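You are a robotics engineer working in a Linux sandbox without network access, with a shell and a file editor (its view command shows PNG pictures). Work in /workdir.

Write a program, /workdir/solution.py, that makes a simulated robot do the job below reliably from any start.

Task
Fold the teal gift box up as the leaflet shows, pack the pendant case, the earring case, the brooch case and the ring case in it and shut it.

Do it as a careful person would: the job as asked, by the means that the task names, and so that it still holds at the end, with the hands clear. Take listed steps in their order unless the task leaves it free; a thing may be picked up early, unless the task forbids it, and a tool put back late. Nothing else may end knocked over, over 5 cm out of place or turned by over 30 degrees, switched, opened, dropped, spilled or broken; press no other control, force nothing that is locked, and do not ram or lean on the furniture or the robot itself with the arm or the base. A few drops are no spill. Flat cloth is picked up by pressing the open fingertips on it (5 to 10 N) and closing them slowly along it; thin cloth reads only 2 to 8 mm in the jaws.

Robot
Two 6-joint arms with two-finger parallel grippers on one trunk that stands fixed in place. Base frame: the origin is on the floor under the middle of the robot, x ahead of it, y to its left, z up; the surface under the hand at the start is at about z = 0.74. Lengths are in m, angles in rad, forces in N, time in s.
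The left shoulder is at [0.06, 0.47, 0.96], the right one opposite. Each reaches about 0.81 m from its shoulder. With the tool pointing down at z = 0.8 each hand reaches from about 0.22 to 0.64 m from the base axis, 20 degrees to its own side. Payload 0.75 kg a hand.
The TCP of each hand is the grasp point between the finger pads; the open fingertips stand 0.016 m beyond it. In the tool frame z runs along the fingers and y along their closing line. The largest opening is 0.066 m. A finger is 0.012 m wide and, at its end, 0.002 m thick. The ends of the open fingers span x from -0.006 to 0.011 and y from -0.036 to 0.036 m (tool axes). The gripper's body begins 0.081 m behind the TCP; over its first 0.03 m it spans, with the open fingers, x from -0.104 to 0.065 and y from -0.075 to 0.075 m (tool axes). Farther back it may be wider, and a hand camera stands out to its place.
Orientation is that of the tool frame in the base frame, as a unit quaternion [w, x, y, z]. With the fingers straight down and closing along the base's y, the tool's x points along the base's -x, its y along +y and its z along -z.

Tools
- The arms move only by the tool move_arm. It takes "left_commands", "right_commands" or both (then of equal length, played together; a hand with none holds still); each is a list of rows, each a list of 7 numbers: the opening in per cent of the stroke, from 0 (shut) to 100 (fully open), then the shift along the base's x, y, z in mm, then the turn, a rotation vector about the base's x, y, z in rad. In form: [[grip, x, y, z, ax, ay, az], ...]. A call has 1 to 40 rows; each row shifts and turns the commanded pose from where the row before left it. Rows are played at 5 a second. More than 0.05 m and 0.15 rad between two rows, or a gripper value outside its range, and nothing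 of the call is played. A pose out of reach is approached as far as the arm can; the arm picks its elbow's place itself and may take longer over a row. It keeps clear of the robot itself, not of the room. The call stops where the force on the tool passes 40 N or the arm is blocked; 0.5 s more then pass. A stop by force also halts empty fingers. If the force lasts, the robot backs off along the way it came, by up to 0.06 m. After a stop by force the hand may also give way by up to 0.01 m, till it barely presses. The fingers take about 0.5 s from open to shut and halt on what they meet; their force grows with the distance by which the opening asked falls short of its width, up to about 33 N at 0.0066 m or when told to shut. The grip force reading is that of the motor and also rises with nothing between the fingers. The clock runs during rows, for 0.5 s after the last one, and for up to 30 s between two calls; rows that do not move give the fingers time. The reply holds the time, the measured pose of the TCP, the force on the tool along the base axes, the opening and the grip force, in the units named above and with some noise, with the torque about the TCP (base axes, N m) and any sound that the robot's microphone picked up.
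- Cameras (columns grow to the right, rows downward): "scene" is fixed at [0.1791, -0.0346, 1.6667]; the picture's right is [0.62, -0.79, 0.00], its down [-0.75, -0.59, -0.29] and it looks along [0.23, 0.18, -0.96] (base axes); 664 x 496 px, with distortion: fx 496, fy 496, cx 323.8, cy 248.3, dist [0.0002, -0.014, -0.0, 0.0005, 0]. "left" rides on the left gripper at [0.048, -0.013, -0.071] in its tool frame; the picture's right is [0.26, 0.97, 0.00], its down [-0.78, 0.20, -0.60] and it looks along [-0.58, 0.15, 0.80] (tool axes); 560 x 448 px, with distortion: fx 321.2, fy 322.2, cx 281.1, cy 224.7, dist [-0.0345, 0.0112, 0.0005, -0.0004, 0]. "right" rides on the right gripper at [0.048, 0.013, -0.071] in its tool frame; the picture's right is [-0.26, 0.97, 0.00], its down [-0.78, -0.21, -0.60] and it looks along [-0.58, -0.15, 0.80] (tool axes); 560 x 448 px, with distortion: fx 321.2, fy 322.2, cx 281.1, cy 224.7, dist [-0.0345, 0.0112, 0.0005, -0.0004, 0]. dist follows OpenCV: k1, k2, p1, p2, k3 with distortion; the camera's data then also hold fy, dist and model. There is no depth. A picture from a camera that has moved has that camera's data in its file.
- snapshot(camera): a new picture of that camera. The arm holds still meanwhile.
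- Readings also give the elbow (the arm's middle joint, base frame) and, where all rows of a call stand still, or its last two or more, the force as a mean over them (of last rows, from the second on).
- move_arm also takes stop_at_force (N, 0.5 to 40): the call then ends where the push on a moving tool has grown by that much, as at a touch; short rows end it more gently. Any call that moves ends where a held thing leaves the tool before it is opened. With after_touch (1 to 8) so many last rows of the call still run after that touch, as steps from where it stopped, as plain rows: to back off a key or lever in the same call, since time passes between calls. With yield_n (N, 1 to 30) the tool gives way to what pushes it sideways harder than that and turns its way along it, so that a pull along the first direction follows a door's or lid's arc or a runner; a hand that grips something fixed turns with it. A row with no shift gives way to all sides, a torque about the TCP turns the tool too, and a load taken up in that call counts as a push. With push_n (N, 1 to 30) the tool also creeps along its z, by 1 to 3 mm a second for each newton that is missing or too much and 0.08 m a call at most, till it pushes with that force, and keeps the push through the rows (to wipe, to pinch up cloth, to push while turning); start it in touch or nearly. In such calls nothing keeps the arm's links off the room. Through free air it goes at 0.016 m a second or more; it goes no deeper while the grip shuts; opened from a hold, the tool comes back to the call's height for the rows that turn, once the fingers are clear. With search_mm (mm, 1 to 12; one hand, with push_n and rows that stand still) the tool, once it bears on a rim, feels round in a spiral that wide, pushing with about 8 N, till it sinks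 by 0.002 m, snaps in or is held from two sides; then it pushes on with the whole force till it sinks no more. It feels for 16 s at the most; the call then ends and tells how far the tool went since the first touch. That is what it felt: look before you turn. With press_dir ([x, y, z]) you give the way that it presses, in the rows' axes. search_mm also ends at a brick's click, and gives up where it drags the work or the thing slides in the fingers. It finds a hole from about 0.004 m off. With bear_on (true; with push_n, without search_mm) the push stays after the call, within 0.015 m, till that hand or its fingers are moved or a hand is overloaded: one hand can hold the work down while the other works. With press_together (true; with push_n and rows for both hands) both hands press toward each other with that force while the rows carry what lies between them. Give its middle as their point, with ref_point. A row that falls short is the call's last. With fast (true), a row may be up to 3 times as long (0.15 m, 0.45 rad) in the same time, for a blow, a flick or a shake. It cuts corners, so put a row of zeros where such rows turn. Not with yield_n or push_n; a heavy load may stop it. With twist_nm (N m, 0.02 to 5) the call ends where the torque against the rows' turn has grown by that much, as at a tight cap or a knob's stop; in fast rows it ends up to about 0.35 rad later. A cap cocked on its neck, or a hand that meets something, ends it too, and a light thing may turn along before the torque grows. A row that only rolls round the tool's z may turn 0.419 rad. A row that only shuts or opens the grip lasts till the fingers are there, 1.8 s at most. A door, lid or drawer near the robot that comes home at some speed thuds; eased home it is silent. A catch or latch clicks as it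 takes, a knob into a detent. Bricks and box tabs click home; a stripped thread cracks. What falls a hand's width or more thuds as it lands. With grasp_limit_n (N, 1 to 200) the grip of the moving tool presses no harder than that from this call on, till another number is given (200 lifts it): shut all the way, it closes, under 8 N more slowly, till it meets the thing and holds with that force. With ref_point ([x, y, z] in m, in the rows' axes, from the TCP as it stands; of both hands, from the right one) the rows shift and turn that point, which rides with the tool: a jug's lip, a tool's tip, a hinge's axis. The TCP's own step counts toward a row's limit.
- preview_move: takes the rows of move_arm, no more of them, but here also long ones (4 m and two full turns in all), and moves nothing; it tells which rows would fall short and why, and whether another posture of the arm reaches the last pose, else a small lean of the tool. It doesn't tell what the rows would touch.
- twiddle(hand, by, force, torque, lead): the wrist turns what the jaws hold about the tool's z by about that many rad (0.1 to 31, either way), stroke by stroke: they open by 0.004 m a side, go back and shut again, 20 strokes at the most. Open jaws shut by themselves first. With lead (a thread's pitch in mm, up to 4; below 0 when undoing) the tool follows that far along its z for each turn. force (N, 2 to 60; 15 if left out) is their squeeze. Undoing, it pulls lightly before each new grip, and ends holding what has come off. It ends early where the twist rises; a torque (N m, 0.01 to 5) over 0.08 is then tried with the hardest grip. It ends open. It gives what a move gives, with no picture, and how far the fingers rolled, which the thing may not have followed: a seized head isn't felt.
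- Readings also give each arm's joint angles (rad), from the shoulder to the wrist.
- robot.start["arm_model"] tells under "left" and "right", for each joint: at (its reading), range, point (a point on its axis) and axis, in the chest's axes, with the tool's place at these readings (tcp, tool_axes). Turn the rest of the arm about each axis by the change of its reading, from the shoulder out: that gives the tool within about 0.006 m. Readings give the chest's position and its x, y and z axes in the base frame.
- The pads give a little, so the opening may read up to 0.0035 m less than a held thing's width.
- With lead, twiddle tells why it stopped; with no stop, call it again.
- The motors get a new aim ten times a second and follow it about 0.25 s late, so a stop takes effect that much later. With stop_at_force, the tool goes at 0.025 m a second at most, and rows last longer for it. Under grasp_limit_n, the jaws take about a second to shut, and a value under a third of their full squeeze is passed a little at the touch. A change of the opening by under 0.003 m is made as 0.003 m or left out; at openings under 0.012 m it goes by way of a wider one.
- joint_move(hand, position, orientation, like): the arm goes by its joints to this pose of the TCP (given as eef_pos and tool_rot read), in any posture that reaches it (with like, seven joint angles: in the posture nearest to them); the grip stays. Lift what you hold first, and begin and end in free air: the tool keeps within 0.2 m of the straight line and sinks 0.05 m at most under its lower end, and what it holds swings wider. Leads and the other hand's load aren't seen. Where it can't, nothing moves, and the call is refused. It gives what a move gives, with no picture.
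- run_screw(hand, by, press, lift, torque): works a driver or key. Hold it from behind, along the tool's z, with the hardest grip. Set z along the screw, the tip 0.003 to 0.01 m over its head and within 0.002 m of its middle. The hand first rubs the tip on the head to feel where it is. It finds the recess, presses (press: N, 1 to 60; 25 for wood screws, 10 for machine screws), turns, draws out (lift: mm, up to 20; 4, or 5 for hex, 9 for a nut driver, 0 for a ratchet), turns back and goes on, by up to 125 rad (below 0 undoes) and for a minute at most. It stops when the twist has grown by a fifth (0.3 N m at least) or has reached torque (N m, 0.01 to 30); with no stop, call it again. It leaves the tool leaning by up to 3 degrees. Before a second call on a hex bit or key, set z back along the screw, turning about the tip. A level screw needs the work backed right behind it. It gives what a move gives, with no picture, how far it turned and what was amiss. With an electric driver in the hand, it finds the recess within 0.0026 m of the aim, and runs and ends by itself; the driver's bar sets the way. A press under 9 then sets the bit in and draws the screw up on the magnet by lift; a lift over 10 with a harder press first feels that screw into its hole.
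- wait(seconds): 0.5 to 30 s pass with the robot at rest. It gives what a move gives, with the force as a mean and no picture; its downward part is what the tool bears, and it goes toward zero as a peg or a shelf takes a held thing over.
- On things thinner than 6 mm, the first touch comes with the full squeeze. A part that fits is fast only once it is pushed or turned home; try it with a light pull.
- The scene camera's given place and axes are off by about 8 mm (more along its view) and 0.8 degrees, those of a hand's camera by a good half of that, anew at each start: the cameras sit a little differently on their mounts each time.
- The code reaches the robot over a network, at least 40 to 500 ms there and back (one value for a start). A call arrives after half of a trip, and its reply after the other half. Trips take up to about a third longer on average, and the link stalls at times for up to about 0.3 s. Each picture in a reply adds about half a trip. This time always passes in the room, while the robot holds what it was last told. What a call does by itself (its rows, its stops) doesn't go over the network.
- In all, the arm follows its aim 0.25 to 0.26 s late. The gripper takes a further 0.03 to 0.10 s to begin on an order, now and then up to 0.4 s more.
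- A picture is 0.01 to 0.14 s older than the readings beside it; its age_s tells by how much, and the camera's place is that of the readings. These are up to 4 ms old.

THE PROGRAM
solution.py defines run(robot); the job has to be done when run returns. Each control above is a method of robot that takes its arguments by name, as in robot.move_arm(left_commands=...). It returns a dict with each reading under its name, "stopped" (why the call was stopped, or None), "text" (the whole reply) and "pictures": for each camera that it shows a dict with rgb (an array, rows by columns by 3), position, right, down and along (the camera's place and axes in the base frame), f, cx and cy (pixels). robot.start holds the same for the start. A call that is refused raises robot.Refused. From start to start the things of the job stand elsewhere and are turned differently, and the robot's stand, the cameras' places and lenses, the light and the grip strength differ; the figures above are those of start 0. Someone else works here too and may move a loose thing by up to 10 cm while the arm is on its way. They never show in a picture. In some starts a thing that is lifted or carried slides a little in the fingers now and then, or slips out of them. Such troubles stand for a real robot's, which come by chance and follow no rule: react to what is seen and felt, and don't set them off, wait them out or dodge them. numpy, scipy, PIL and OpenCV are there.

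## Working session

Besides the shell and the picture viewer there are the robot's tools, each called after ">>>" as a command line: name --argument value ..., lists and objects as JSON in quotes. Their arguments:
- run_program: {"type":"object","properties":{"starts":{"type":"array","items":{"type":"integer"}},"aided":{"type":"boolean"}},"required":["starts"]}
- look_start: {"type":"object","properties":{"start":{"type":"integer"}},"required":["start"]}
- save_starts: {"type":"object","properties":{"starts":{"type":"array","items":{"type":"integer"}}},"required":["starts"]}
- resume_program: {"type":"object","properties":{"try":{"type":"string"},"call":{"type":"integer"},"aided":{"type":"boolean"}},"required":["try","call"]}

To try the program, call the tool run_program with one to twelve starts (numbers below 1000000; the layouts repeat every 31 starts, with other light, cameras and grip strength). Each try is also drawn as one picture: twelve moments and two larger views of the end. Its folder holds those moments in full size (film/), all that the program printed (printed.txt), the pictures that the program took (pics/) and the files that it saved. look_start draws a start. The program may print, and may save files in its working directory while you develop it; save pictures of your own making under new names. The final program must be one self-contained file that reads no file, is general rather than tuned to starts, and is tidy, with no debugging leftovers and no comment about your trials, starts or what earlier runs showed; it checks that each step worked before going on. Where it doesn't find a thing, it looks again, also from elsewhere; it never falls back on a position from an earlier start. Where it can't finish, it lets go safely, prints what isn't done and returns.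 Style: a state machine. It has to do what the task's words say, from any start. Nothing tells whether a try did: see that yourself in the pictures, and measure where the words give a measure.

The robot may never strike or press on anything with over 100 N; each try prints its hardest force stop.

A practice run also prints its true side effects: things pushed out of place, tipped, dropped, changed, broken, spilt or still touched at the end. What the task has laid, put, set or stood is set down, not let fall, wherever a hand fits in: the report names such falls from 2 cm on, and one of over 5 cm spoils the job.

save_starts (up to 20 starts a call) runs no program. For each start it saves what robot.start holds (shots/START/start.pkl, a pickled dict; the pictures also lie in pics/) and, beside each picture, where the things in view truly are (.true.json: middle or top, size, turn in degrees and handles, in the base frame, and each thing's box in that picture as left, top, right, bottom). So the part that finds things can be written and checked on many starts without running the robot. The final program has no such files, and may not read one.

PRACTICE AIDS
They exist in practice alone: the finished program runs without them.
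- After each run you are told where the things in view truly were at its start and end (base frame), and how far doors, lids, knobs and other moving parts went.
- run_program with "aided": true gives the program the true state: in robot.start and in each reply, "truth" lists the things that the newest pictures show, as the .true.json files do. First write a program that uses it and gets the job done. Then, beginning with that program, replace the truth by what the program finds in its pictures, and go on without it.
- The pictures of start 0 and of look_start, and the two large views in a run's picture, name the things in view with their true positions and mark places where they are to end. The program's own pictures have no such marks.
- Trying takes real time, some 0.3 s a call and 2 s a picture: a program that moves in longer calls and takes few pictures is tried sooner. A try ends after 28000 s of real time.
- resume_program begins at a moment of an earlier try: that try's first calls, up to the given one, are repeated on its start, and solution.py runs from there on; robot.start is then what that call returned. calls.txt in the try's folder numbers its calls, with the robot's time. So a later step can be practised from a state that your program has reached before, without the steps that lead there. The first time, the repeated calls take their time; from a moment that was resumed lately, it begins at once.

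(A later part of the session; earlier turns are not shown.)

```bash
cd /workdir && cat src/b_vision.py
```

```text
# ---------------------------------------------------------------- pictures

class Picture:
    """A picture with the lens distortion taken out, and the arm's joints when it was taken."""

    def __init__(self, camera, data, joints, openings):
        self.camera, self.joints, self.openings = camera, joints, openings
        self.focal = np.array([data["f"], data.get("fy", data["f"])])
        self.centre = np.array([data["cx"], data["cy"]])
        axes = Rotation.from_matrix(np.array([data["right"], data["down"], data["along"]], float).T)
        self.given = frame(axes.as_matrix(), data["position"])
        lens = np.array([[self.focal[0], 0, self.centre[0]], [0, self.focal[1], self.centre[1]], [0, 0, 1]])
        self.height, self.width = data["rgb"].shape[:2]
        maps = cv2.initUndistortRectifyMap(lens, np.array(data.get("dist", np.zeros(5)), float), None, lens,
                                           (self.width, self.height), cv2.CV_32FC1)
        rgb = cv2.remap(np.asarray(data["rgb"], np.float32), *maps, cv2.INTER_LINEAR, borderMode=cv2.BORDER_REPLICATE)
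        self.rgb = cv2.GaussianBlur(rgb, (0, 0), 0.7)
        red, green, blue = np.moveaxis(self.rgb, 2, 0)
        self.teal = green - 1.1 * red - np.maximum(0, blue - 1.15 * green)
        self.is_teal = (green > 1.45 * red + 4) & (green > 0.78 * blue) & (blue > 0.6 * green)
        share = self.teal / (green + 8)
        self.level, usual = np.median(np.c_[self.teal[self.is_teal], share[self.is_teal]].tolist() or [(30, 0.6)], axis=0)
        self.evidence = np.where(self.is_teal, np.clip(4 * share / usual - 2.4, -1, 1), -1)

    def pixels(self, pose, points):
        """Where points fall in the picture from this camera pose, and their depths."""
        local = carry(inverse(pose), points)
        return local[:, :2] / np.maximum(local[:, 2:], 1e-3) * self.focal + self.centre, local[:, 2]

    def rays(self, pose, pixels):
        """Directions through pixels, scaled to a depth of one."""
        return np.c_[(pixels - self.centre) / self.focal, np.ones(len(pixels))] @ pose[:3, :3].T

    def inside(self, pixels, margin=3):
        return ((pixels > margin) & (pixels < (self.width - 1 - margin, self.height - 1 - margin))).all(axis=1)

    def at(self, image, pixels):
        index = np.clip(np.round(pixels), 0, (self.width - 1, self.height - 1)).astype(int)
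        return image[index[..., 1], index[..., 0]]

    def slopes(self, pose, points, across):
        """How far each point's pixel moves along `across` per metre that the point moves."""
        local = carry(inverse(pose), points)
        weighed = across * self.focal / local[:, 2:]
        return np.c_[weighed, -(weighed * local[:, :2]).sum(axis=1) / local[:, 2]] @ pose[:3, :3].T

    def falling_edges(self, image, pixels, across, reach, least):
        """Where the image falls most steeply along `across`, near each pixel, and if it does at all."""
        steps = np.arange(-np.ceil(reach.max()) - 1.5, np.ceil(reach.max()) + 1.6, 0.5)
        spots = pixels[:, None] + steps[None, :, None] * across[:, None]
        profile = map_coordinates(image, [spots[..., 1], spots[..., 0]], order=1, mode="nearest")
        fall, steps = profile[:, :-4] - profile[:, 4:], steps[2:-2]
        peak = (fall[:, 1:-1] >= fall[:, :-2]) & (fall[:, 1:-1] > fall[:, 2:])
        off = abs(steps[1:-1]) / reach[:, None]
        merit = np.where(peak & (off <= 1), np.sqrt(np.maximum(fall[:, 1:-1], 0)) * (1 - 0.6 * off), 0)
        best, row = merit.argmax(axis=1) + 1, np.arange(len(pixels))
        before, top, after = fall[row, best - 1], fall[row, best], fall[row, best + 1]
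        offset = steps[best] + 0.25 * np.clip((before - after) / np.minimum(before - 2 * top + after, -1e-3), -1, 1)
        return offset, (merit.max(axis=1) > 0) & (top > least)


# ---------------------------------------------------------------- what is believed of the world

class Belief:
    """A joint estimate of the arms' and cameras' errors and of the box's place and creases."""

    MOUNT = np.array([0.003, 0.003, 0.007] + [0.006] * 3)
    SCENE = np.array([0.01] * 3 + [0.015] * 3)
    COARSE = 6                                 # pixels to one cell of a silhouette
    JITTER = np.array([0.0002] * 3 + [0.001] * 3)
    # Lines on a fingertip's outline: a point, a direction, a length and the way into the finger.
    TIP_LINES = [((1.0, -0.05, 16.0), (1, 0.006, 0), 6, (0, 0.7, -0.7)),
                 ((-1.48, 0.0, 14.0), (-0.346, 0.092, -1), 14, (0.7, 0.7, 0)),
                 ((9.26, 2.24, 14.0), (0.21, 0.41, -1), 14, (-0.7, -0.7, 0))]

    def __init__(self):
        self.chains = {side: Chain(side) for side in ("left", "right")}
        blocks = [("left", Chain.ERRORS), ("right", Chain.ERRORS), ("left camera", self.MOUNT),
                  ("right camera", self.MOUNT), ("scene camera", self.SCENE), ("jitter", self.JITTER),
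                  ("place", [0.02, 0.02, 0.1]), ("lift", [1e-4, 3e-4, 3e-4]), ("creases", [1e-3] * len(CREASES))]
        ends = np.cumsum([len(spread) for _, spread in blocks])
        self.part = {name: np.arange(end - len(spread), end) for (name, spread), end in zip(blocks, ends)}
        self.part.update({name: self.part["creases"][i:i + 1] for i, name in enumerate(CREASES)})
        self.mean = np.zeros(ends[-1])
        self.cov = np.diag(np.concatenate([spread for _, spread in blocks]) ** 2)
        self.packed = {}                       # the frames of the cases in the box, in the box frame

    def __getitem__(self, name):
        return self.mean[self.part[name]]

    def angle(self, name):
        return float(self[name][0])

    def spread(self, name):
        return np.sqrt(np.diag(self.cov)[self.part[name]])

    def guess(self, name, value, spread):
        """Forget what was known of one part."""
        index = self.part[name]
        self.cov[index, :] = self.cov[:, index] = 0
        self.mean[index], self.cov[index, index] = value, np.square(spread)

    def loosen(self, name, spread):
        self.cov[self.part[name], self.part[name]] += np.square(spread)

    def disturb(self, shift, bend=0.0):
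        """Allow for the box having slid, and for its standing panels having been bent."""
        self.loosen("place", [shift, shift, shift / 0.2])
        self.loosen("creases", bend * np.clip(abs(self["creases"]) / (20 * DEG), 0.2, 1))

    def box(self):
        (x, y, yaw), (z, pitch, roll) = self["place"], self["lift"]
        return frame(turn([pitch, roll, 0]) @ turn(yaw * EZ), (x, y, TABLE_Z + z))

    def angles(self):
        return dict(zip(CREASES, self["creases"]))

    def frames(self):
        return panel_frames(self.box(), self.angles())

    def tool(self, side, q):
        return self.chains[side].pose(q, self[side])

    def camera(self, picture):
        pose, side = picture.given, picture.camera
        error, jitter = self[side + " camera"], self["jitter"]
        if side != "scene":
            q = picture.joints[side]
            pose = self.tool(side, q) @ inverse(self.chains[side].pose(q)) @ pose
        return pose @ frame(turn(error[3:] + jitter[3:]), error[:3] + jitter[:3])

    def _twists(self, pose_of, names):
        """How a pose moves with each of these parts: rows of (shift at the origin, turn)."""
        twists, base = np.zeros((len(self.mean), 6)), inverse(pose_of())
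        for i in np.concatenate([self.part[name] for name in names]):
            self.mean[i] += 1e-6
            step = (pose_of() @ base - np.eye(4)) / 1e-6
            self.mean[i] -= 1e-6
            twists[i] = (*step[:3, 3], step[2, 1], step[0, 2], step[1, 0])
        return twists

    def hidden(self, picture, pose, margin, cases=True):
        """The pixels that the hands, the arms, the platform and the packed cases may cover."""
        mask, hulls = np.zeros((picture.height, picture.width), np.uint8), [PLATFORM]
        hulls += [points[ConvexHull(points).vertices]
                  for name, at in self.packed.items() if cases for points in [case_points(name, self.box() @ at)]]
        for side, q in picture.joints.items():
            tool, _, points = self.chains[side].links(q, self[side])
            hulls += [carry(tool, finger_hull(s, picture.openings[side])) for s in (1, -1)]
            if side != picture.camera:
                cube = block(-35, 35, -35, 35, -35, 35)
                hulls += [carry(tool, part) for part in PALM]
                hulls += [np.r_[points[i] + cube, points[i + 1] + cube] for i in (1, 2)]
        for hull in hulls:
            dense = hull[:, None, None] + np.linspace(0, 1, 9)[:, None] * (hull - hull[:, None])[:, :, None]
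            pixels, depth = picture.pixels(pose, dense.reshape(-1, 3))
            pixels = pixels[(depth > 0.012) & (abs(pixels) < 9000).all(axis=1)]
            if len(pixels) > 2:
                cv2.fillConvexPoly(mask, cv2.convexHull(pixels.astype(np.int32)), 1)
        return cv2.dilate(mask, np.ones((2 * margin + 1,) * 2, np.uint8)) > 0

    def box_edges(self, picture, hidden, without=()):
        """The borders of teal that should show in a picture, and how they move with the estimate."""
        pose, frames = self.camera(picture), self.frames()
        points = np.concatenate([carry(frames[s.panel], s.points) for s in SOLIDS])
        tangents = np.concatenate([s.tangents @ frames[s.panel][:3, :3].T for s in SOLIDS])
        owners = np.concatenate([[s.panel] * len(s.points) for s in SOLIDS])
        pixels, depth = picture.pixels(pose, points)
        keep = np.flatnonzero((depth > 0.02) & picture.inside(pixels) & ~picture.at(hidden, pixels)
                              & ~np.isin(owners, without))
        points, owners, pixels, depth = points[keep], owners[keep], pixels[keep], depth[keep]
        along = picture.pixels(pose, points + MM * tangents[keep])[0] - pixels + 1e-9
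        across = unit(along[:, ::-1] * (1, -1))
        (near, behind), (far, ahead) = (cast(frames, pose[:3, 3], picture.rays(pose, pixels + s * across))
                                        for s in (-0.3, 0.3))
        nearest = np.minimum(near, far)
        keep = (behind != ahead) & (abs(nearest - depth) < 2.5 * MM)
        across[ahead] *= -1
        points, owners, pixels, across = points[keep], owners[keep], pixels[keep], across[keep]
        slopes = picture.slopes(pose, points, across)
        screws = np.c_[slopes, np.cross(points, slopes)]
        moving = ["jitter", picture.camera + " camera"] + [picture.camera] * (picture.camera != "scene")
        twists = self._twists(self.box, ["place", "lift"]) - self._twists(lambda: self.camera(picture), moving)
        jacobian = screws @ twists.T
        for name in CREASES:
            hinge = frames[name]
            axis, pivot = hinge[:3, :3] @ PANELS[name].axis, carry(hinge, PANELS[name].pivot)
            borne = np.isin(owners, borne_by([name]))
            jacobian[:, self.part[name][0]] = borne * (screws @ np.r_[np.cross(pivot, axis), axis])
        return pixels, across, jacobian

    def tip_edges(self, picture):
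        """The outline of the camera's own fingertips, in the form that box_edges gives."""
        side, pose = picture.camera, self.camera(picture)
        tool = self.tool(side, picture.joints[side])
        rows = []
        for s in (1, -1):
            flip, root = np.array([1, s, 1]), s * picture.openings[side] / 2 * EY
            for start, way, length, inward in self.TIP_LINES:
                for step in np.linspace(0, length, 8):
                    point = root + (start + step * unit(way)) * flip * MM
                    rows.append([point, point + unit(way) * flip * MM, point + np.array(inward) * flip * MM])
        points = carry(tool, rows)
        pixels, ahead, within = (picture.pixels(pose, points[:, i])[0] for i in range(3))
        across = unit((ahead - pixels)[:, ::-1] * (1, -1))
        across *= np.sign(((within - pixels) * across).sum(axis=1))[:, None]
        slopes = picture.slopes(pose, points[:, 0], across)
        twists = self._twists(lambda: self.camera(picture), [side + " camera"])
        return pixels, across, -np.c_[slopes, np.cross(points[:, 0], slopes)] @ twists.T

    def _fit(self, picture, image, edges, least, noise, rounds):
        """Pull the estimate onto the picture's edges. Returns the miss of each edge point, in pixels."""
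        prior, known = self.mean.copy(), np.linalg.inv(self.cov)
        doubt, information = self.cov, known
        for i in range(rounds):
            pixels, across, jacobian = edges()
            if len(pixels) < 8:
                self.mean = prior
                return np.full(len(pixels), np.inf)
            sway = np.sqrt(np.einsum("ij,jk,ik->i", jacobian, self.cov, jacobian)) * 0.6 ** i
            sway = np.maximum(sway, np.sqrt(np.einsum("ij,jk,ik->i", jacobian, doubt, jacobian)))
            reach = np.clip(2.5 * sway + 2, 2.5, 35)
            offset, found = picture.falling_edges(image, pixels, across, reach, least)
            step = np.zeros(len(prior))
            for softness in (0.6, 0.4, 0.25, 0.2):
                miss = (offset - jacobian @ step) / np.maximum(softness * reach, 0.6)
                weight = found / (1 + miss ** 2) ** 1.5 / (noise * np.maximum(1, reach / 6)) ** 2
                information = known + jacobian.T @ (jacobian * weight[:, None])
                step = np.linalg.solve(information, jacobian.T @ (weight * offset) + known @ (prior - self.mean))
            self.mean = self.mean + step
            doubt = np.linalg.inv(information)
        self.cov = (doubt + doubt.T) / 2
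        return np.where(found, abs(offset - jacobian @ step), np.inf)

    def fit_tips(self, picture):
        """Learn from the fingertips how the hand's camera sits. Returns the share of them found."""
        self.guess("jitter", 0, self.JITTER)
        light = picture.rgb.max(axis=2)
        finger = np.percentile(light[picture.height // 2:], 20)
        light = 40 * np.log(np.minimum(light, 2.5 * finger + 25) + 10)
        miss = self._fit(picture, light, lambda: self.tip_edges(picture), 4, 1.0, 8)
        return np.mean(miss < 1.2)

    def fit_box(self, picture, without=()):
        """Learn from the box's edges, those of some panels left out; a picture that disagrees teaches nothing."""
        before = self.mean.copy(), self.cov.copy()
        self.guess("jitter", 0, self.JITTER)
        hidden = self.hidden(picture, self.camera(picture), 7)
        miss = self._fit(picture, picture.teal, lambda: self.box_edges(picture, hidden, without), 0.12 * picture.level,
                         0.9, 8)
        pose, frames = self.camera(picture), self.frames()
        pixels = np.argwhere(~hidden[::8, ::8])[:, ::-1] * 8.0
        depth, teal = cast(frames, pose[:3, 3], picture.rays(pose, pixels))
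        teal &= depth < cast(frames, pose[:3, 3], picture.rays(pose, pixels), [s for s in SOLIDS if s.panel in without])[0]
        allowed = 1 + 0.5 * MM * picture.focal[0] / gap(pose, frames["floor"])[0]
        self.quality = (miss < allowed).sum(), len(miss), picture.at(picture.is_teal, pixels[teal]).sum() / max(teal.sum(), 1)
        if self.quality[0] >= max(20, 0.6 * len(miss)) and self.quality[2] > 0.85:
            return True
        self.mean, self.cov = before
        return False

    def scan(self, picture, creases):
        """The angles of some creases that best explain a picture.

        Each comes with its lead over any angle far from it, as a share of the panel's size in the picture.
        """
        pose, box, angles = self.camera(picture), self.box(), self.angles()
        moving = [s for s in SOLIDS if s.panel in borne_by(with_top(dict.fromkeys(creases, 0.0)))]
        fine, coarse = np.arange(0, 136, 3) * DEG, np.arange(0, 91, 18) * DEG
        grid = list(product(*[coarse] * len(creases)))

        def frames(state):
            return panel_frames(box, {**angles, **with_top(dict(zip(creases, state)))})

        swept = [carry(frames(state)[s.panel], s.vertices) for state in grid + [fine[-1:]] for s in moving]
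        pixels = np.clip(picture.pixels(pose, np.concatenate(swept))[0], -4000, 4000)
        region = cv2.fillConvexPoly(np.zeros(picture.teal.shape, np.uint8), cv2.convexHull(pixels.astype(np.int32)), 1)
        pixels = np.argwhere((cv2.dilate(region, np.ones((9, 9), np.uint8)) > 0) & ~self.hidden(picture, pose, 7))[:, ::-1]
        stride = max(1.0, len(pixels) / 8000)
        pixels = pixels[np.random.default_rng(0).permutation(len(pixels))[:8000]]
        rays, evidence = picture.rays(pose, pixels), stride * picture.at(picture.evidence, pixels)
        behind, teal_behind = cast(self.frames(), pose[:3, 3], rays, [s for s in SOLIDS if s not in moving])

        def score(state):
            depth, teal = cast(frames(state), pose[:3, 3], rays, moving)
            return evidence @ np.where(depth < behind, teal, teal_behind)

        state, leads = list(max([[angles[name] for name in creases]] + grid, key=score)), {}
        for i in list(range(len(creases))) * min(len(creases), 2):
            scores = np.array([score(state[:i] + [angle] + state[i + 1:]) for angle in fine])
            state[i] = fine[scores.argmax()]
            solid = next(s for s in moving if s.panel == creases[i])
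            depth = picture.pixels(pose, carry(frames(state)[solid.panel], solid.vertices))[1].mean()
            size = ConvexHull(solid.corners).volume * picture.focal.prod() / depth ** 2
            leads[creases[i]] = (scores.max() - scores[abs(fine - state[i]) > 13 * DEG].max()) / size
        return {name: (angle, leads[name]) for name, angle in zip(creases, state)}

    def outline_score(self, looks, place, angles):
        """How well the blank's silhouette covers the teal of some pictures and nothing else."""
        frames = panel_frames(placed(place), angles)
        corners = np.concatenate([carry(frames[s.panel], s.vertices[len(s.corners):]) for s in SOLIDS])
        score = 0.0
        for picture, pose, evidence in looks:
            pixels = np.clip(picture.pixels(pose, corners)[0], -4000, 4000) * (16 / self.COARSE) - 7
            mask = np.zeros(evidence.shape, np.uint8)
            for polygon in np.split(pixels.astype(np.int32), OUTLINE_ENDS):
                cv2.fillConvexPoly(mask, polygon, 1, shift=4)
            score += cv2.mean(evidence, mask)[0] * cv2.countNonZero(mask)
        return score

    def search(self, pictures, reach, creases=()):
        """Find a box that is too far from the estimate for its edges to be told apart."""
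        looks = []
        for picture in pictures:
            pose = self.camera(picture)
            evidence = np.where(picture.is_teal, 1.0, -1.0) * ~self.hidden(picture, pose, 4)
            looks.append((picture, pose, cv2.resize(evidence, None, fx=1 / self.COARSE, fy=1 / self.COARSE,
                                                    interpolation=cv2.INTER_AREA)))

        def score(state):
            return self.outline_score(looks, state[:3], {**self.angles(), **dict(zip(creases, state[3:]))})

        now = np.r_[self["place"], [self.angle(name) for name in creases]]
        steps = np.r_[0.025, 0.025, 15 * DEG, [20 * DEG] * len(creases)]
        counts = np.round(np.array([reach[0], reach[0], reach[1]]) / steps[:3]).astype(int)
        grid = [now + steps * np.r_[cell, np.zeros(len(creases))] for cell in product(*(range(-n, n + 1) for n in counts))]
        ends = []
        for state in sorted(grid, key=score)[-3:]:
            best = score(state)
            for size in (1, 0.5, 0.25, 0.12):
                for _ in range(8):
                    value, trial = max(((score(state + move), tuple(state + move))
                                        for move in np.r_[np.diag(steps), -np.diag(steps)] * size))
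                    if value <= best:
                        break
                    best, state = value, np.array(trial)
            ends.append((best, tuple(state)))
        state = max(ends)[1]
        self.guess("place", state[:3], [0.006, 0.006, 0.04])
        for name, angle in zip(creases, state[3:]):
            self.guess(name, angle, 6 * DEG)


def find_blank(belief, pictures):
    """The flat blank's place (x, y, yaw) from the teal in some pictures."""
    cell = 5 * MM
    xs, ys = np.meshgrid(np.arange(-0.1, 0.95, cell), np.arange(-0.5, 0.8, cell))
    ground = np.c_[xs.ravel(), ys.ravel(), np.full(xs.size, TABLE_Z + CARD)]
    votes, looks = np.zeros(xs.size), np.zeros(xs.size)
    for picture in pictures:
        pose = belief.camera(picture)
        pixels, depth = picture.pixels(pose, ground)
        teal = picture.at(picture.is_teal, pixels)
        dark = picture.at(picture.rgb.max(axis=2), pixels) < 0.45 * np.percentile(picture.rgb.max(axis=2), 75)
        seen = (depth > 0.05) & picture.inside(pixels) & (teal | ~dark)
        seen &= ~picture.at(belief.hidden(picture, pose, 4), pixels)
        votes += seen * np.where(teal, 1.0, -1.0)
        looks += seen
    evidence = (votes / np.maximum(looks, 1)).reshape(xs.shape).astype(np.float32)
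    half, best = 58, (-np.inf, None)
    for yaw in np.arange(0, 360, 3) * DEG:
        shape = np.zeros((2 * half + 1,) * 2, np.uint8)
        for solid in SOLIDS:
            corners = solid.corners @ turn(yaw * EZ)[:2, :2].T / cell + half
            cv2.fillConvexPoly(shape, np.round(corners * 16).astype(np.int32), 1, shift=4)
        template = 2.0 * shape - cv2.dilate(shape, np.ones((5, 5), np.uint8))
        match = cv2.matchTemplate(evidence, template.astype(np.float32), cv2.TM_CCORR) / abs(template).sum()
        row, column = np.unravel_index(match.argmax(), match.shape)
        if match[row, column] > best[0]:
            best = match[row, column], np.array([xs[0, column + half], ys[row + half, 0], wrap(yaw)])
    return best[1]


def case_colour(picture, name):
    """Where a picture has a case's colour, and a measure in which the case stands out from all around by one or more."""
    red, green, blue = np.moveaxis(np.log(picture.rgb + 4), 2, 0)
    light, warm, cool = green - np.percentile(green, 70), red - green, blue - green
    grey = (abs(warm) < 0.3) & (abs(cool + 0.08) < 0.25)
    return {"pendant case": (grey & (light < -0.45), -green / 0.6),
            "earring case": ((warm > 0.17) & (warm < 0.6) & (cool > -0.05), (warm + cool) / 0.4),
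            "brooch case": (grey & (light > -0.2), np.minimum(red, blue) / 0.2),
            "ring case": ((warm > 0.6) & (cool > -0.4), warm / 0.7)}[name]


def find_case(belief, picture, name, near, reach):
    """The place (x, y, yaw) of a case within reach of a point, and how well its outline shows there (0 to 1)."""
    pose, half = belief.camera(picture), CASES[name]
    hidden = belief.hidden(picture, pose, 4, cases=False)
    coloured, measure = case_colour(picture, name)
    coloured &= ~hidden
    normals = np.repeat([EX, -EX, EY, -EY], 6, axis=0)
    outline = (normals + np.tile(np.linspace(-0.8, 0.8, 6), 4)[:, None] * np.cross(EZ, normals)) * (*half, 0)

    def pixels(points):
        spots, depth = picture.pixels(pose, points.reshape(-1, 3))
        return spots.reshape(*points.shape[:-1], 2), (picture.inside(spots) & (depth > 0.03)).reshape(points.shape[:-1])

    def scores(places, band):
        frames = placed(places)
        inner, outer = (spread_over(frames, outline + s * band * normals + CASE_TOP * EZ) for s in (-1, 1))
        facing = ((outer - inner) * (pose[:3, 3] - outer)).sum(axis=2) > 0
        outer[facing, 2] -= CASE_TOP - CASE_FOOT
        (inner, shown), (outer, _) = pixels(inner), pixels(outer)
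        contrast = np.clip(picture.at(measure, inner) - picture.at(measure, outer), -0.3, 1)
        clear = shown & picture.at(coloured, inner) & ~picture.at(hidden, outer) & ~(
            picture.at(coloured, outer) & (contrast < 0.3))
        return (contrast * clear).mean(axis=1)

    steps = np.arange(-reach, reach, 3 * MM)
    spots = np.array(list(product(steps + near[0], steps + near[1], [TABLE_Z + CASE_TOP])))
    ring, shown = pixels(spots[:, None] + np.array([radial(angle) for angle in np.arange(8) * np.pi / 4]) * 13 * MM)
    spots = spots[(shown & picture.at(coloured, ring)).sum(axis=1) >= 5]
    if not len(spots):
        return None, 0.0
    trials = [np.c_[spots[:, :2], np.full(len(spots), yaw)] for yaw in np.arange(0, 180, 12) * DEG]
    score, place = max((values.max(), tuple(places[values.argmax()]))
                       for places in trials for values in [scores(places, 3.5 * MM)])
    places = place + np.array(list(product(range(-4, 5), repeat=3))) * (MM, MM, 2.5 * DEG)
    values = scores(places, 1.5 * MM) + scores(places, 3 * MM)
    return np.average(places, axis=0, weights=np.exp(20 * (values - values.max()))), score
```

```bash
cd /workdir && cat src/d_plan.py
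```

```text
# ---------------------------------------------------------------- room for the hands and the box

class Hull:
    """A convex piece of the hand as half-spaces, with points along its edges."""

    def __init__(self, corners):
        hull = ConvexHull(corners)
        planes = np.unique(hull.equations.round(6), axis=0)
        self.normals, self.offsets = planes[:, :3], -planes[:, 3]
        on = abs(corners @ self.normals.T - self.offsets) < 1e-5
        self.points = np.concatenate([
            np.linspace(corners[i], corners[j], int(np.linalg.norm(corners[i] - corners[j]) / (2 * MM)) + 2)
            for i, j in combinations(hull.vertices, 2) if (on[i] & on[j]).sum() >= 2])

    def distance(self, points):
        return (points @ self.normals.T - self.offsets).max(axis=-1)


FINGERS = {s: Hull(finger_hull(s, 0.0)) for s in (1, -1)}
PALM_HULLS = [Hull(part) for part in PALM]
# The hand as balls (x, y, z, radius); those of the fingers move apart with them.
PALM_BALLS = np.array([(0, y, -92, 40) for y in (-50, 0, 50)] + [(0, 0, z, 42) for z in (-140, -190)]
                      + [(-78, 0, -107, 40), (46, 0, -82, 32)]) * MM
FINGER_BALLS = np.array([(4, 2, 6, 11), (2, 7, -14, 18), (0, 14, -45, 27)]) * MM
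BODY_X, BODY_Z = 0.188, 0.855              # the robot's own platform reaches this far and this high
SIDES = ("left", "right")
OTHER = {"left": "right", "right": "left"}


def finger_points(finger, opening):
    return FINGERS[finger].points + finger * opening / 2 * EY


def hand_balls(pose, opening):
    balls = np.concatenate([PALM_BALLS] + [(FINGER_BALLS + (0, opening / 2, 0, 0)) * (1, s, 1, 1) for s in (1, -1)])
    return np.c_[carry(pose, balls[:, :3]), balls[:, 3]]


def balls_apart(a, b):
    """The least gap between two sets of balls; b may be a stack of such sets."""
    gaps = cdist(a[:, :3], b.reshape(-1, 4)[:, :3]) - a[:, 3:] - b.reshape(-1, 4)[:, 3]
    return gaps.min(axis=0).reshape(b.shape[:-1]).min(axis=-1)


def hand_corners(pose, opening):
    return carry(pose, np.concatenate(PALM + [finger_hull(s, opening)[:8] for s in (1, -1)]))


def card_points(angles, panels=PANELS):
    """Points all over these panels, in the box frame."""
    frames = panel_frames(np.eye(4), angles)
    return np.concatenate([np.empty((0, 3))] + [carry(frames[s.panel], s.cloud) for s in SOLIDS if s.panel in panels])


def clearance(pose, opening, for_palm, for_fingers):
    """The least gap from a hand's palm to one set of points on the card and from its fingers to another."""
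    palm, fingers = (carry(inverse(pose), points) for points in (for_palm, for_fingers))
    palm, fingers = palm[palm[:, 2] < -0.05], fingers[(abs(fingers) < 0.08).all(axis=1)]
    gaps = [hull.distance(palm) for hull in PALM_HULLS]
    gaps += [hull.distance(fingers - s * opening / 2 * EY) for s, hull in FINGERS.items()]
    return np.concatenate(gaps).min(initial=0.02) - CARD / 2


class Room:
    """Which of the table is bare, and how high the things on the rest of it may be."""

    CELL, CORNER, SHAPE = 5 * MM, np.array([0.0, -0.7]), (190, 300)
    TALL, BESIDE, LOW = 0.13, 0.05, 0.022
    NEAR_EDGE, FAR = 0.27, 0.6

    def __init__(self):
        self.cells = np.c_[np.indices(self.SHAPE).reshape(2, -1).T * self.CELL + self.CORNER,
                           np.full(np.prod(self.SHAPE), TABLE_Z)]
        self.bare = np.zeros(len(self.cells), bool)
        self.cases = {}                        # where each case was last seen outside the box
        self.measure()

    def see(self, belief, picture):
        """Any picture can show that the table is bare; only the one from above, that something stands on it."""
        pose = belief.camera(picture)
        pixels, depth = picture.pixels(pose, self.cells)
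        seen = (depth > 0.05) & picture.inside(pixels) & ~picture.at(belief.hidden(picture, pose, 6), pixels)
        seen &= ~picture.at(picture.is_teal, pixels)
        colour = np.log(picture.at(picture.rgb, pixels) + 4)
        tint = colour[:, ::2] - colour[:, 1:2]
        card = carry(belief.box(), card_points(belief.angles()))
        near_card = cKDTree(card).query(self.cells, distance_upper_bound=0.05)[0]
        wood = seen & (near_card > 0.015) & (near_card < 0.05) & (tint[:, 0] - tint[:, 1] > 0.3)
        if wood.sum() > 50:
            table = np.linalg.norm(tint - np.median(tint[wood], axis=0), axis=1) < 0.2
            self.bare |= seen & table
            if picture.camera == "scene":
                self.bare &= ~seen | table | (colour.max(axis=1) < np.median(colour[wood, 0]) - 0.6)
        self.bare |= near_card < 9 * MM
        self.measure()

    def measure(self):
        taken = ~self.bare & (self.cells[:, 0] > self.NEAR_EDGE)
        taken = cv2.morphologyEx(taken.reshape(self.SHAPE).astype(np.uint8), cv2.MORPH_OPEN, np.ones((4, 4), np.uint8))
        heights = np.where(self.cells[:, 0] > self.FAR, self.TALL, self.BESIDE)
        for place in self.cases.values():
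            heights[np.linalg.norm(self.cells[:, :2] - place[:2], axis=1) < 0.11] = self.LOW
        self.heights = cv2.dilate(taken * heights.reshape(self.SHAPE), np.ones((5, 5), np.uint8))
        outside, inside = (cv2.distanceTransform(mask, cv2.DIST_L2, 5) for mask in (1 - taken, taken))
        self.distances = (outside - inside) * self.CELL

    def at(self, grid, points):
        index = np.round((points[..., :2] - self.CORNER) / self.CELL).astype(int)
        return grid[np.clip(index[..., 0], 0, self.SHAPE[0] - 1), np.clip(index[..., 1], 0, self.SHAPE[1] - 1)]

    def hand_fits(self, corners):
        """Whether a hand with these corners (or each of many) is clear of the things around and of the robot."""
        height = self.at(self.heights, corners)
        return (((corners[..., 2] > TABLE_Z + height + 0.01) | (height == 0))
                & ((corners[..., 0] > BODY_X) | (corners[..., 2] > BODY_Z))).all(axis=-1)


# ---------------------------------------------------------------- choosing a stroke, an arm and a place
# Strokes are given in the box frame, so that they follow the box when it is seen to have moved.

class Stroke:
    """One way to do a step: make(angles) gives its keys for the creases as they are."""

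    def __init__(self, make, angles, cost=0.0, sides=SIDES):
        self.make, self.cost, self.sides = make, cost, sides
        keys = make(angles)
        self.keys = [keys[i] for i in np.unique(np.linspace(0, len(keys) - 1, 7).round().astype(int))]
        self.poses = np.array([key.pose for key in self.keys])
        self.wrists = self.poses[:, :3, 3] - Chain.HAND * self.poses[:, :3, 2]
        self.corners = np.concatenate([hand_corners(key.pose, key.opening) for key in self.keys])
        self.balls = np.concatenate([hand_balls(key.pose, key.opening) for key in self.keys])

    def is_clear(self, touched):
        """Whether the hand keeps off the table and the card; the fingers may touch the named panels."""
        rest = [name for name in PANELS if name not in touched]
        return all(hand_corners(key.pose, 0.0)[:8 * len(PALM), 2].min() > 0.015
                   and clearance(key.pose, key.opening, card_points(key.angles), card_points(key.angles, rest)) > 2 * MM
                   for key in self.keys)

    def ease(self, rig, side, boxes):
        """How well an arm can play the stroke with the box in each of these frames; -inf where it cannot."""
        chain = rig.hands[side].chain
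        q = chain.joints(boxes[:, None] @ self.poses) - rig.belief[side][:6]
        room = chain.room(q).min(axis=1)
        able = (side in self.sides) & (room > 0.08) & (abs(np.diff(q, axis=1)).max(axis=(1, 2), initial=0) < 1.5)
        able[able] = rig.room.hand_fits(spread_over(boxes[able], self.corners))
        return np.where(able, np.minimum(room, 0.4) - self.cost, -np.inf)


def pressing(spot, lean, heading, spin, angles):
    """The key at which the shut fingers stand on a spot of the box frame."""
    rot = turn(heading * EZ) @ turn(lean * EY) @ turn(spin * EZ) @ DOWN
    tip = np.r_[finger_hull(1, 0)[:4], finger_hull(-1, 0)[:4]]
    low = tip[tip @ rot[2] < (tip @ rot[2]).min() + 0.3 * MM].mean(axis=0)
    return [Key(frame(rot, spot - rot @ low), 0.0, angles=angles)]


TILTS = [(0, 0), *product((20, 40), range(0, 360, 30))]


def holds_on(spots, stages, tilts=TILTS, spins=(0, 90, 180, 270)):
    """Ways to press on one of these spots (in mm) that keep clear of the card in all these stages of folding."""
    spots = np.array(list(spots)) * MM
    points = np.concatenate([card_points(angles) for angles in stages])
    points = points[points[:, 2] > spots[0, 2] + 3 * MM]
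    holds = [Stroke(partial(pressing, spot, lean * DEG, heading * DEG, spin * DEG), stages[0], lean / 300)
             for spot, (lean, heading), spin in product(spots, tilts, spins)]
    return [hold for hold in holds if hold.corners[:8 * len(PALM), 2].min() > 0.015
            and clearance(hold.poses[0], 0.0, points, points) > 4 * MM]


# A task is one step of the job: the strokes that could do it, lists of holds of which the other hand needs one each,
# and the procedure that plays them.
Task = namedtuple("Task", "name creases strokes holds perform")
Plan = namedtuple("Plan", "score task side stroke holds index", defaults=(None,) * 5)


def standing_walls(angles):
    walls = [name for name in ("left side", "right side") if 60 * DEG < angles[name] < 110 * DEG]
    return walls + ["front"] if is_latched(angles) else walls


def is_latched(angles):
    return angles["front"] > 78 * DEG and angles["top"] + angles["inner"] > 140 * DEG


class Places:
    """The places to which the box can be slid without touching anything, and the way to each."""

    STEP = np.array([0.015, 0.015, 10 * DEG])

    def __init__(self, rig):
        now, may_turn = rig.belief["place"], standing_walls(rig.belief.angles())
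        counts = [np.arange(np.ceil((low - at) / step), (high - at) / step)
                  for low, high, at, step in zip((0.27, -0.05), (0.56, 0.42), now, self.STEP)]
        counts = [np.union1d(steps, [0]) for steps in counts] + [np.arange(-19, 20) if may_turn else [0]]
        cells = np.stack(np.meshgrid(*counts, indexing="ij"), axis=-1)
        self.places, here = now + cells * self.STEP, (cells == 0).all(axis=-1)
        points = card_points(rig.belief.angles())
        rim = np.concatenate([np.linspace(a, b, int(np.linalg.norm(b - a) / 0.015) + 1, endpoint=False)
                              for hull in [points[ConvexHull(points[:, :2]).vertices]]
                              for a, b in zip(hull, np.roll(hull, -1, axis=0))])
        rim = spread_over(placed(self.places.reshape(-1, 3)), rim)
        space = np.minimum(rig.room.at(rig.room.distances, rim), rim[..., 0] - BODY_X).min(axis=1).reshape(here.shape)
        self.steps = np.where(here, 0.0, np.inf)
        for step in range(1, here.size):
            free = space >= min(0.012, space[here][0] + 3 * MM * (step - 2))
            reached = binary_dilation(np.isfinite(self.steps), np.ones((3, 3, 3))) & free & np.isinf(self.steps)
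            if not reached.any():
                break
            self.steps[reached] = step
        self.cells = np.argwhere(np.isfinite(self.steps))
        self.boxes = placed(self.places[tuple(self.cells.T)])
        self.costs = 0.03 * self.steps[tuple(self.cells.T)]

    def way(self, index):
        cell, home, way = self.cells[index], np.argwhere(self.steps == 0)[0], []
        while self.steps[tuple(cell)] > 0:
            way.insert(0, self.places[tuple(cell)])
            nearer = self.cells[(abs(self.cells - cell).max(axis=1) == 1)
                                & (self.steps[tuple(self.cells.T)] < self.steps[tuple(cell)])]
            aim = cell + (home - cell) / self.steps[tuple(cell)]
            cell = min(nearer, key=lambda near: np.linalg.norm(near - aim))
        return way


def arms_cross(left, right):
    """Whether with the wrists at these points one hand would stand in the way of the other's forearm."""
    crossed = left[..., 1] < right[..., 1] - 0.06
    for side, own, other in (("left", left, right), ("right", right, left)):
        way, apart = unit((Chain(side).shoulder - own)[..., :2]), (other - own)[..., :2]
        along = (apart * way).sum(axis=-1)
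        crossed |= (along > 0) & ((apart ** 2).sum(axis=-1) - along ** 2 < 0.085 ** 2)
    return crossed


def best_plan(rig, task, boxes, costs=0.0):
    """The best arm, stroke and holds for a task, with the box in one of these frames."""
    best = Plan(-np.inf)
    if not (task.strokes and all(task.holds)):
        return best
    balls, wrists = ([np.array([getattr(hold, part) for hold in holds]) for holds in task.holds]
                     for part in ("balls", "wrists"))
    fits = [[balls_apart(stroke.balls, group) > 0.012 for group in balls] for stroke in task.strokes]
    for side in SIDES:
        ease = np.array([stroke.ease(rig, side, boxes) for stroke in task.strokes]) - costs
        places = np.argsort(-ease.max(axis=0))[:1500]
        places = places[np.isfinite(ease.max(axis=0)[places])]
        holding = [np.array([hold.ease(rig, OTHER[side], boxes[places]) for hold in holds]) for holds in task.holds]
        for stroke, own, fit in zip(task.strokes, ease[:, places], fits):
            tables = [np.where(row[:, None], table, -np.inf) for row, table in zip(fit, holding)]
            hope = 0.6 * own + 0.4 * np.min([table.max(axis=0) for table in tables] or [own], axis=0)
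            for j in np.argsort(-hope)[:200]:
                if hope[j] <= best.score:
                    break
                box, columns = boxes[places[j]], []
                for table, theirs in zip(tables, wrists):
                    pair = {side: carry(box, stroke.wrists), OTHER[side]: carry(box, theirs[:, -1:])}
                    columns.append(np.where(arms_cross(**pair).any(axis=1), -np.inf, table[:, j]))
                score = 0.6 * own[j] + 0.4 * min([column.max() for column in columns] or [own[j]])
                if score > best.score:
                    best = Plan(score, task, side, stroke,
                                [holds[column.argmax()] for holds, column in zip(task.holds, columns)], places[j])
    return best


def plan_any(rig, makers, content):
    """A plan for one of some tasks, and the way along which to slide the box first if no plan reaches this score."""
    tasks, best = [], Plan(-np.inf)
    for make in makers:
        tasks.append(make())
        best = max(best, best_plan(rig, tasks[-1], rig.belief.box()[None]), key=lambda plan: plan.score)
        if best.score > content:
            return best, []
    places = Places(rig)
    moved = max((best_plan(rig, task, places.boxes, places.costs) for task in tasks), key=lambda plan: plan.score)
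    if moved.score > best.score + 0.06:
        return moved, places.way(moved.index)
    if best.task is None:
        raise Trouble(f"no hand finds a way to {tasks[0].name}")
    return best, []
```

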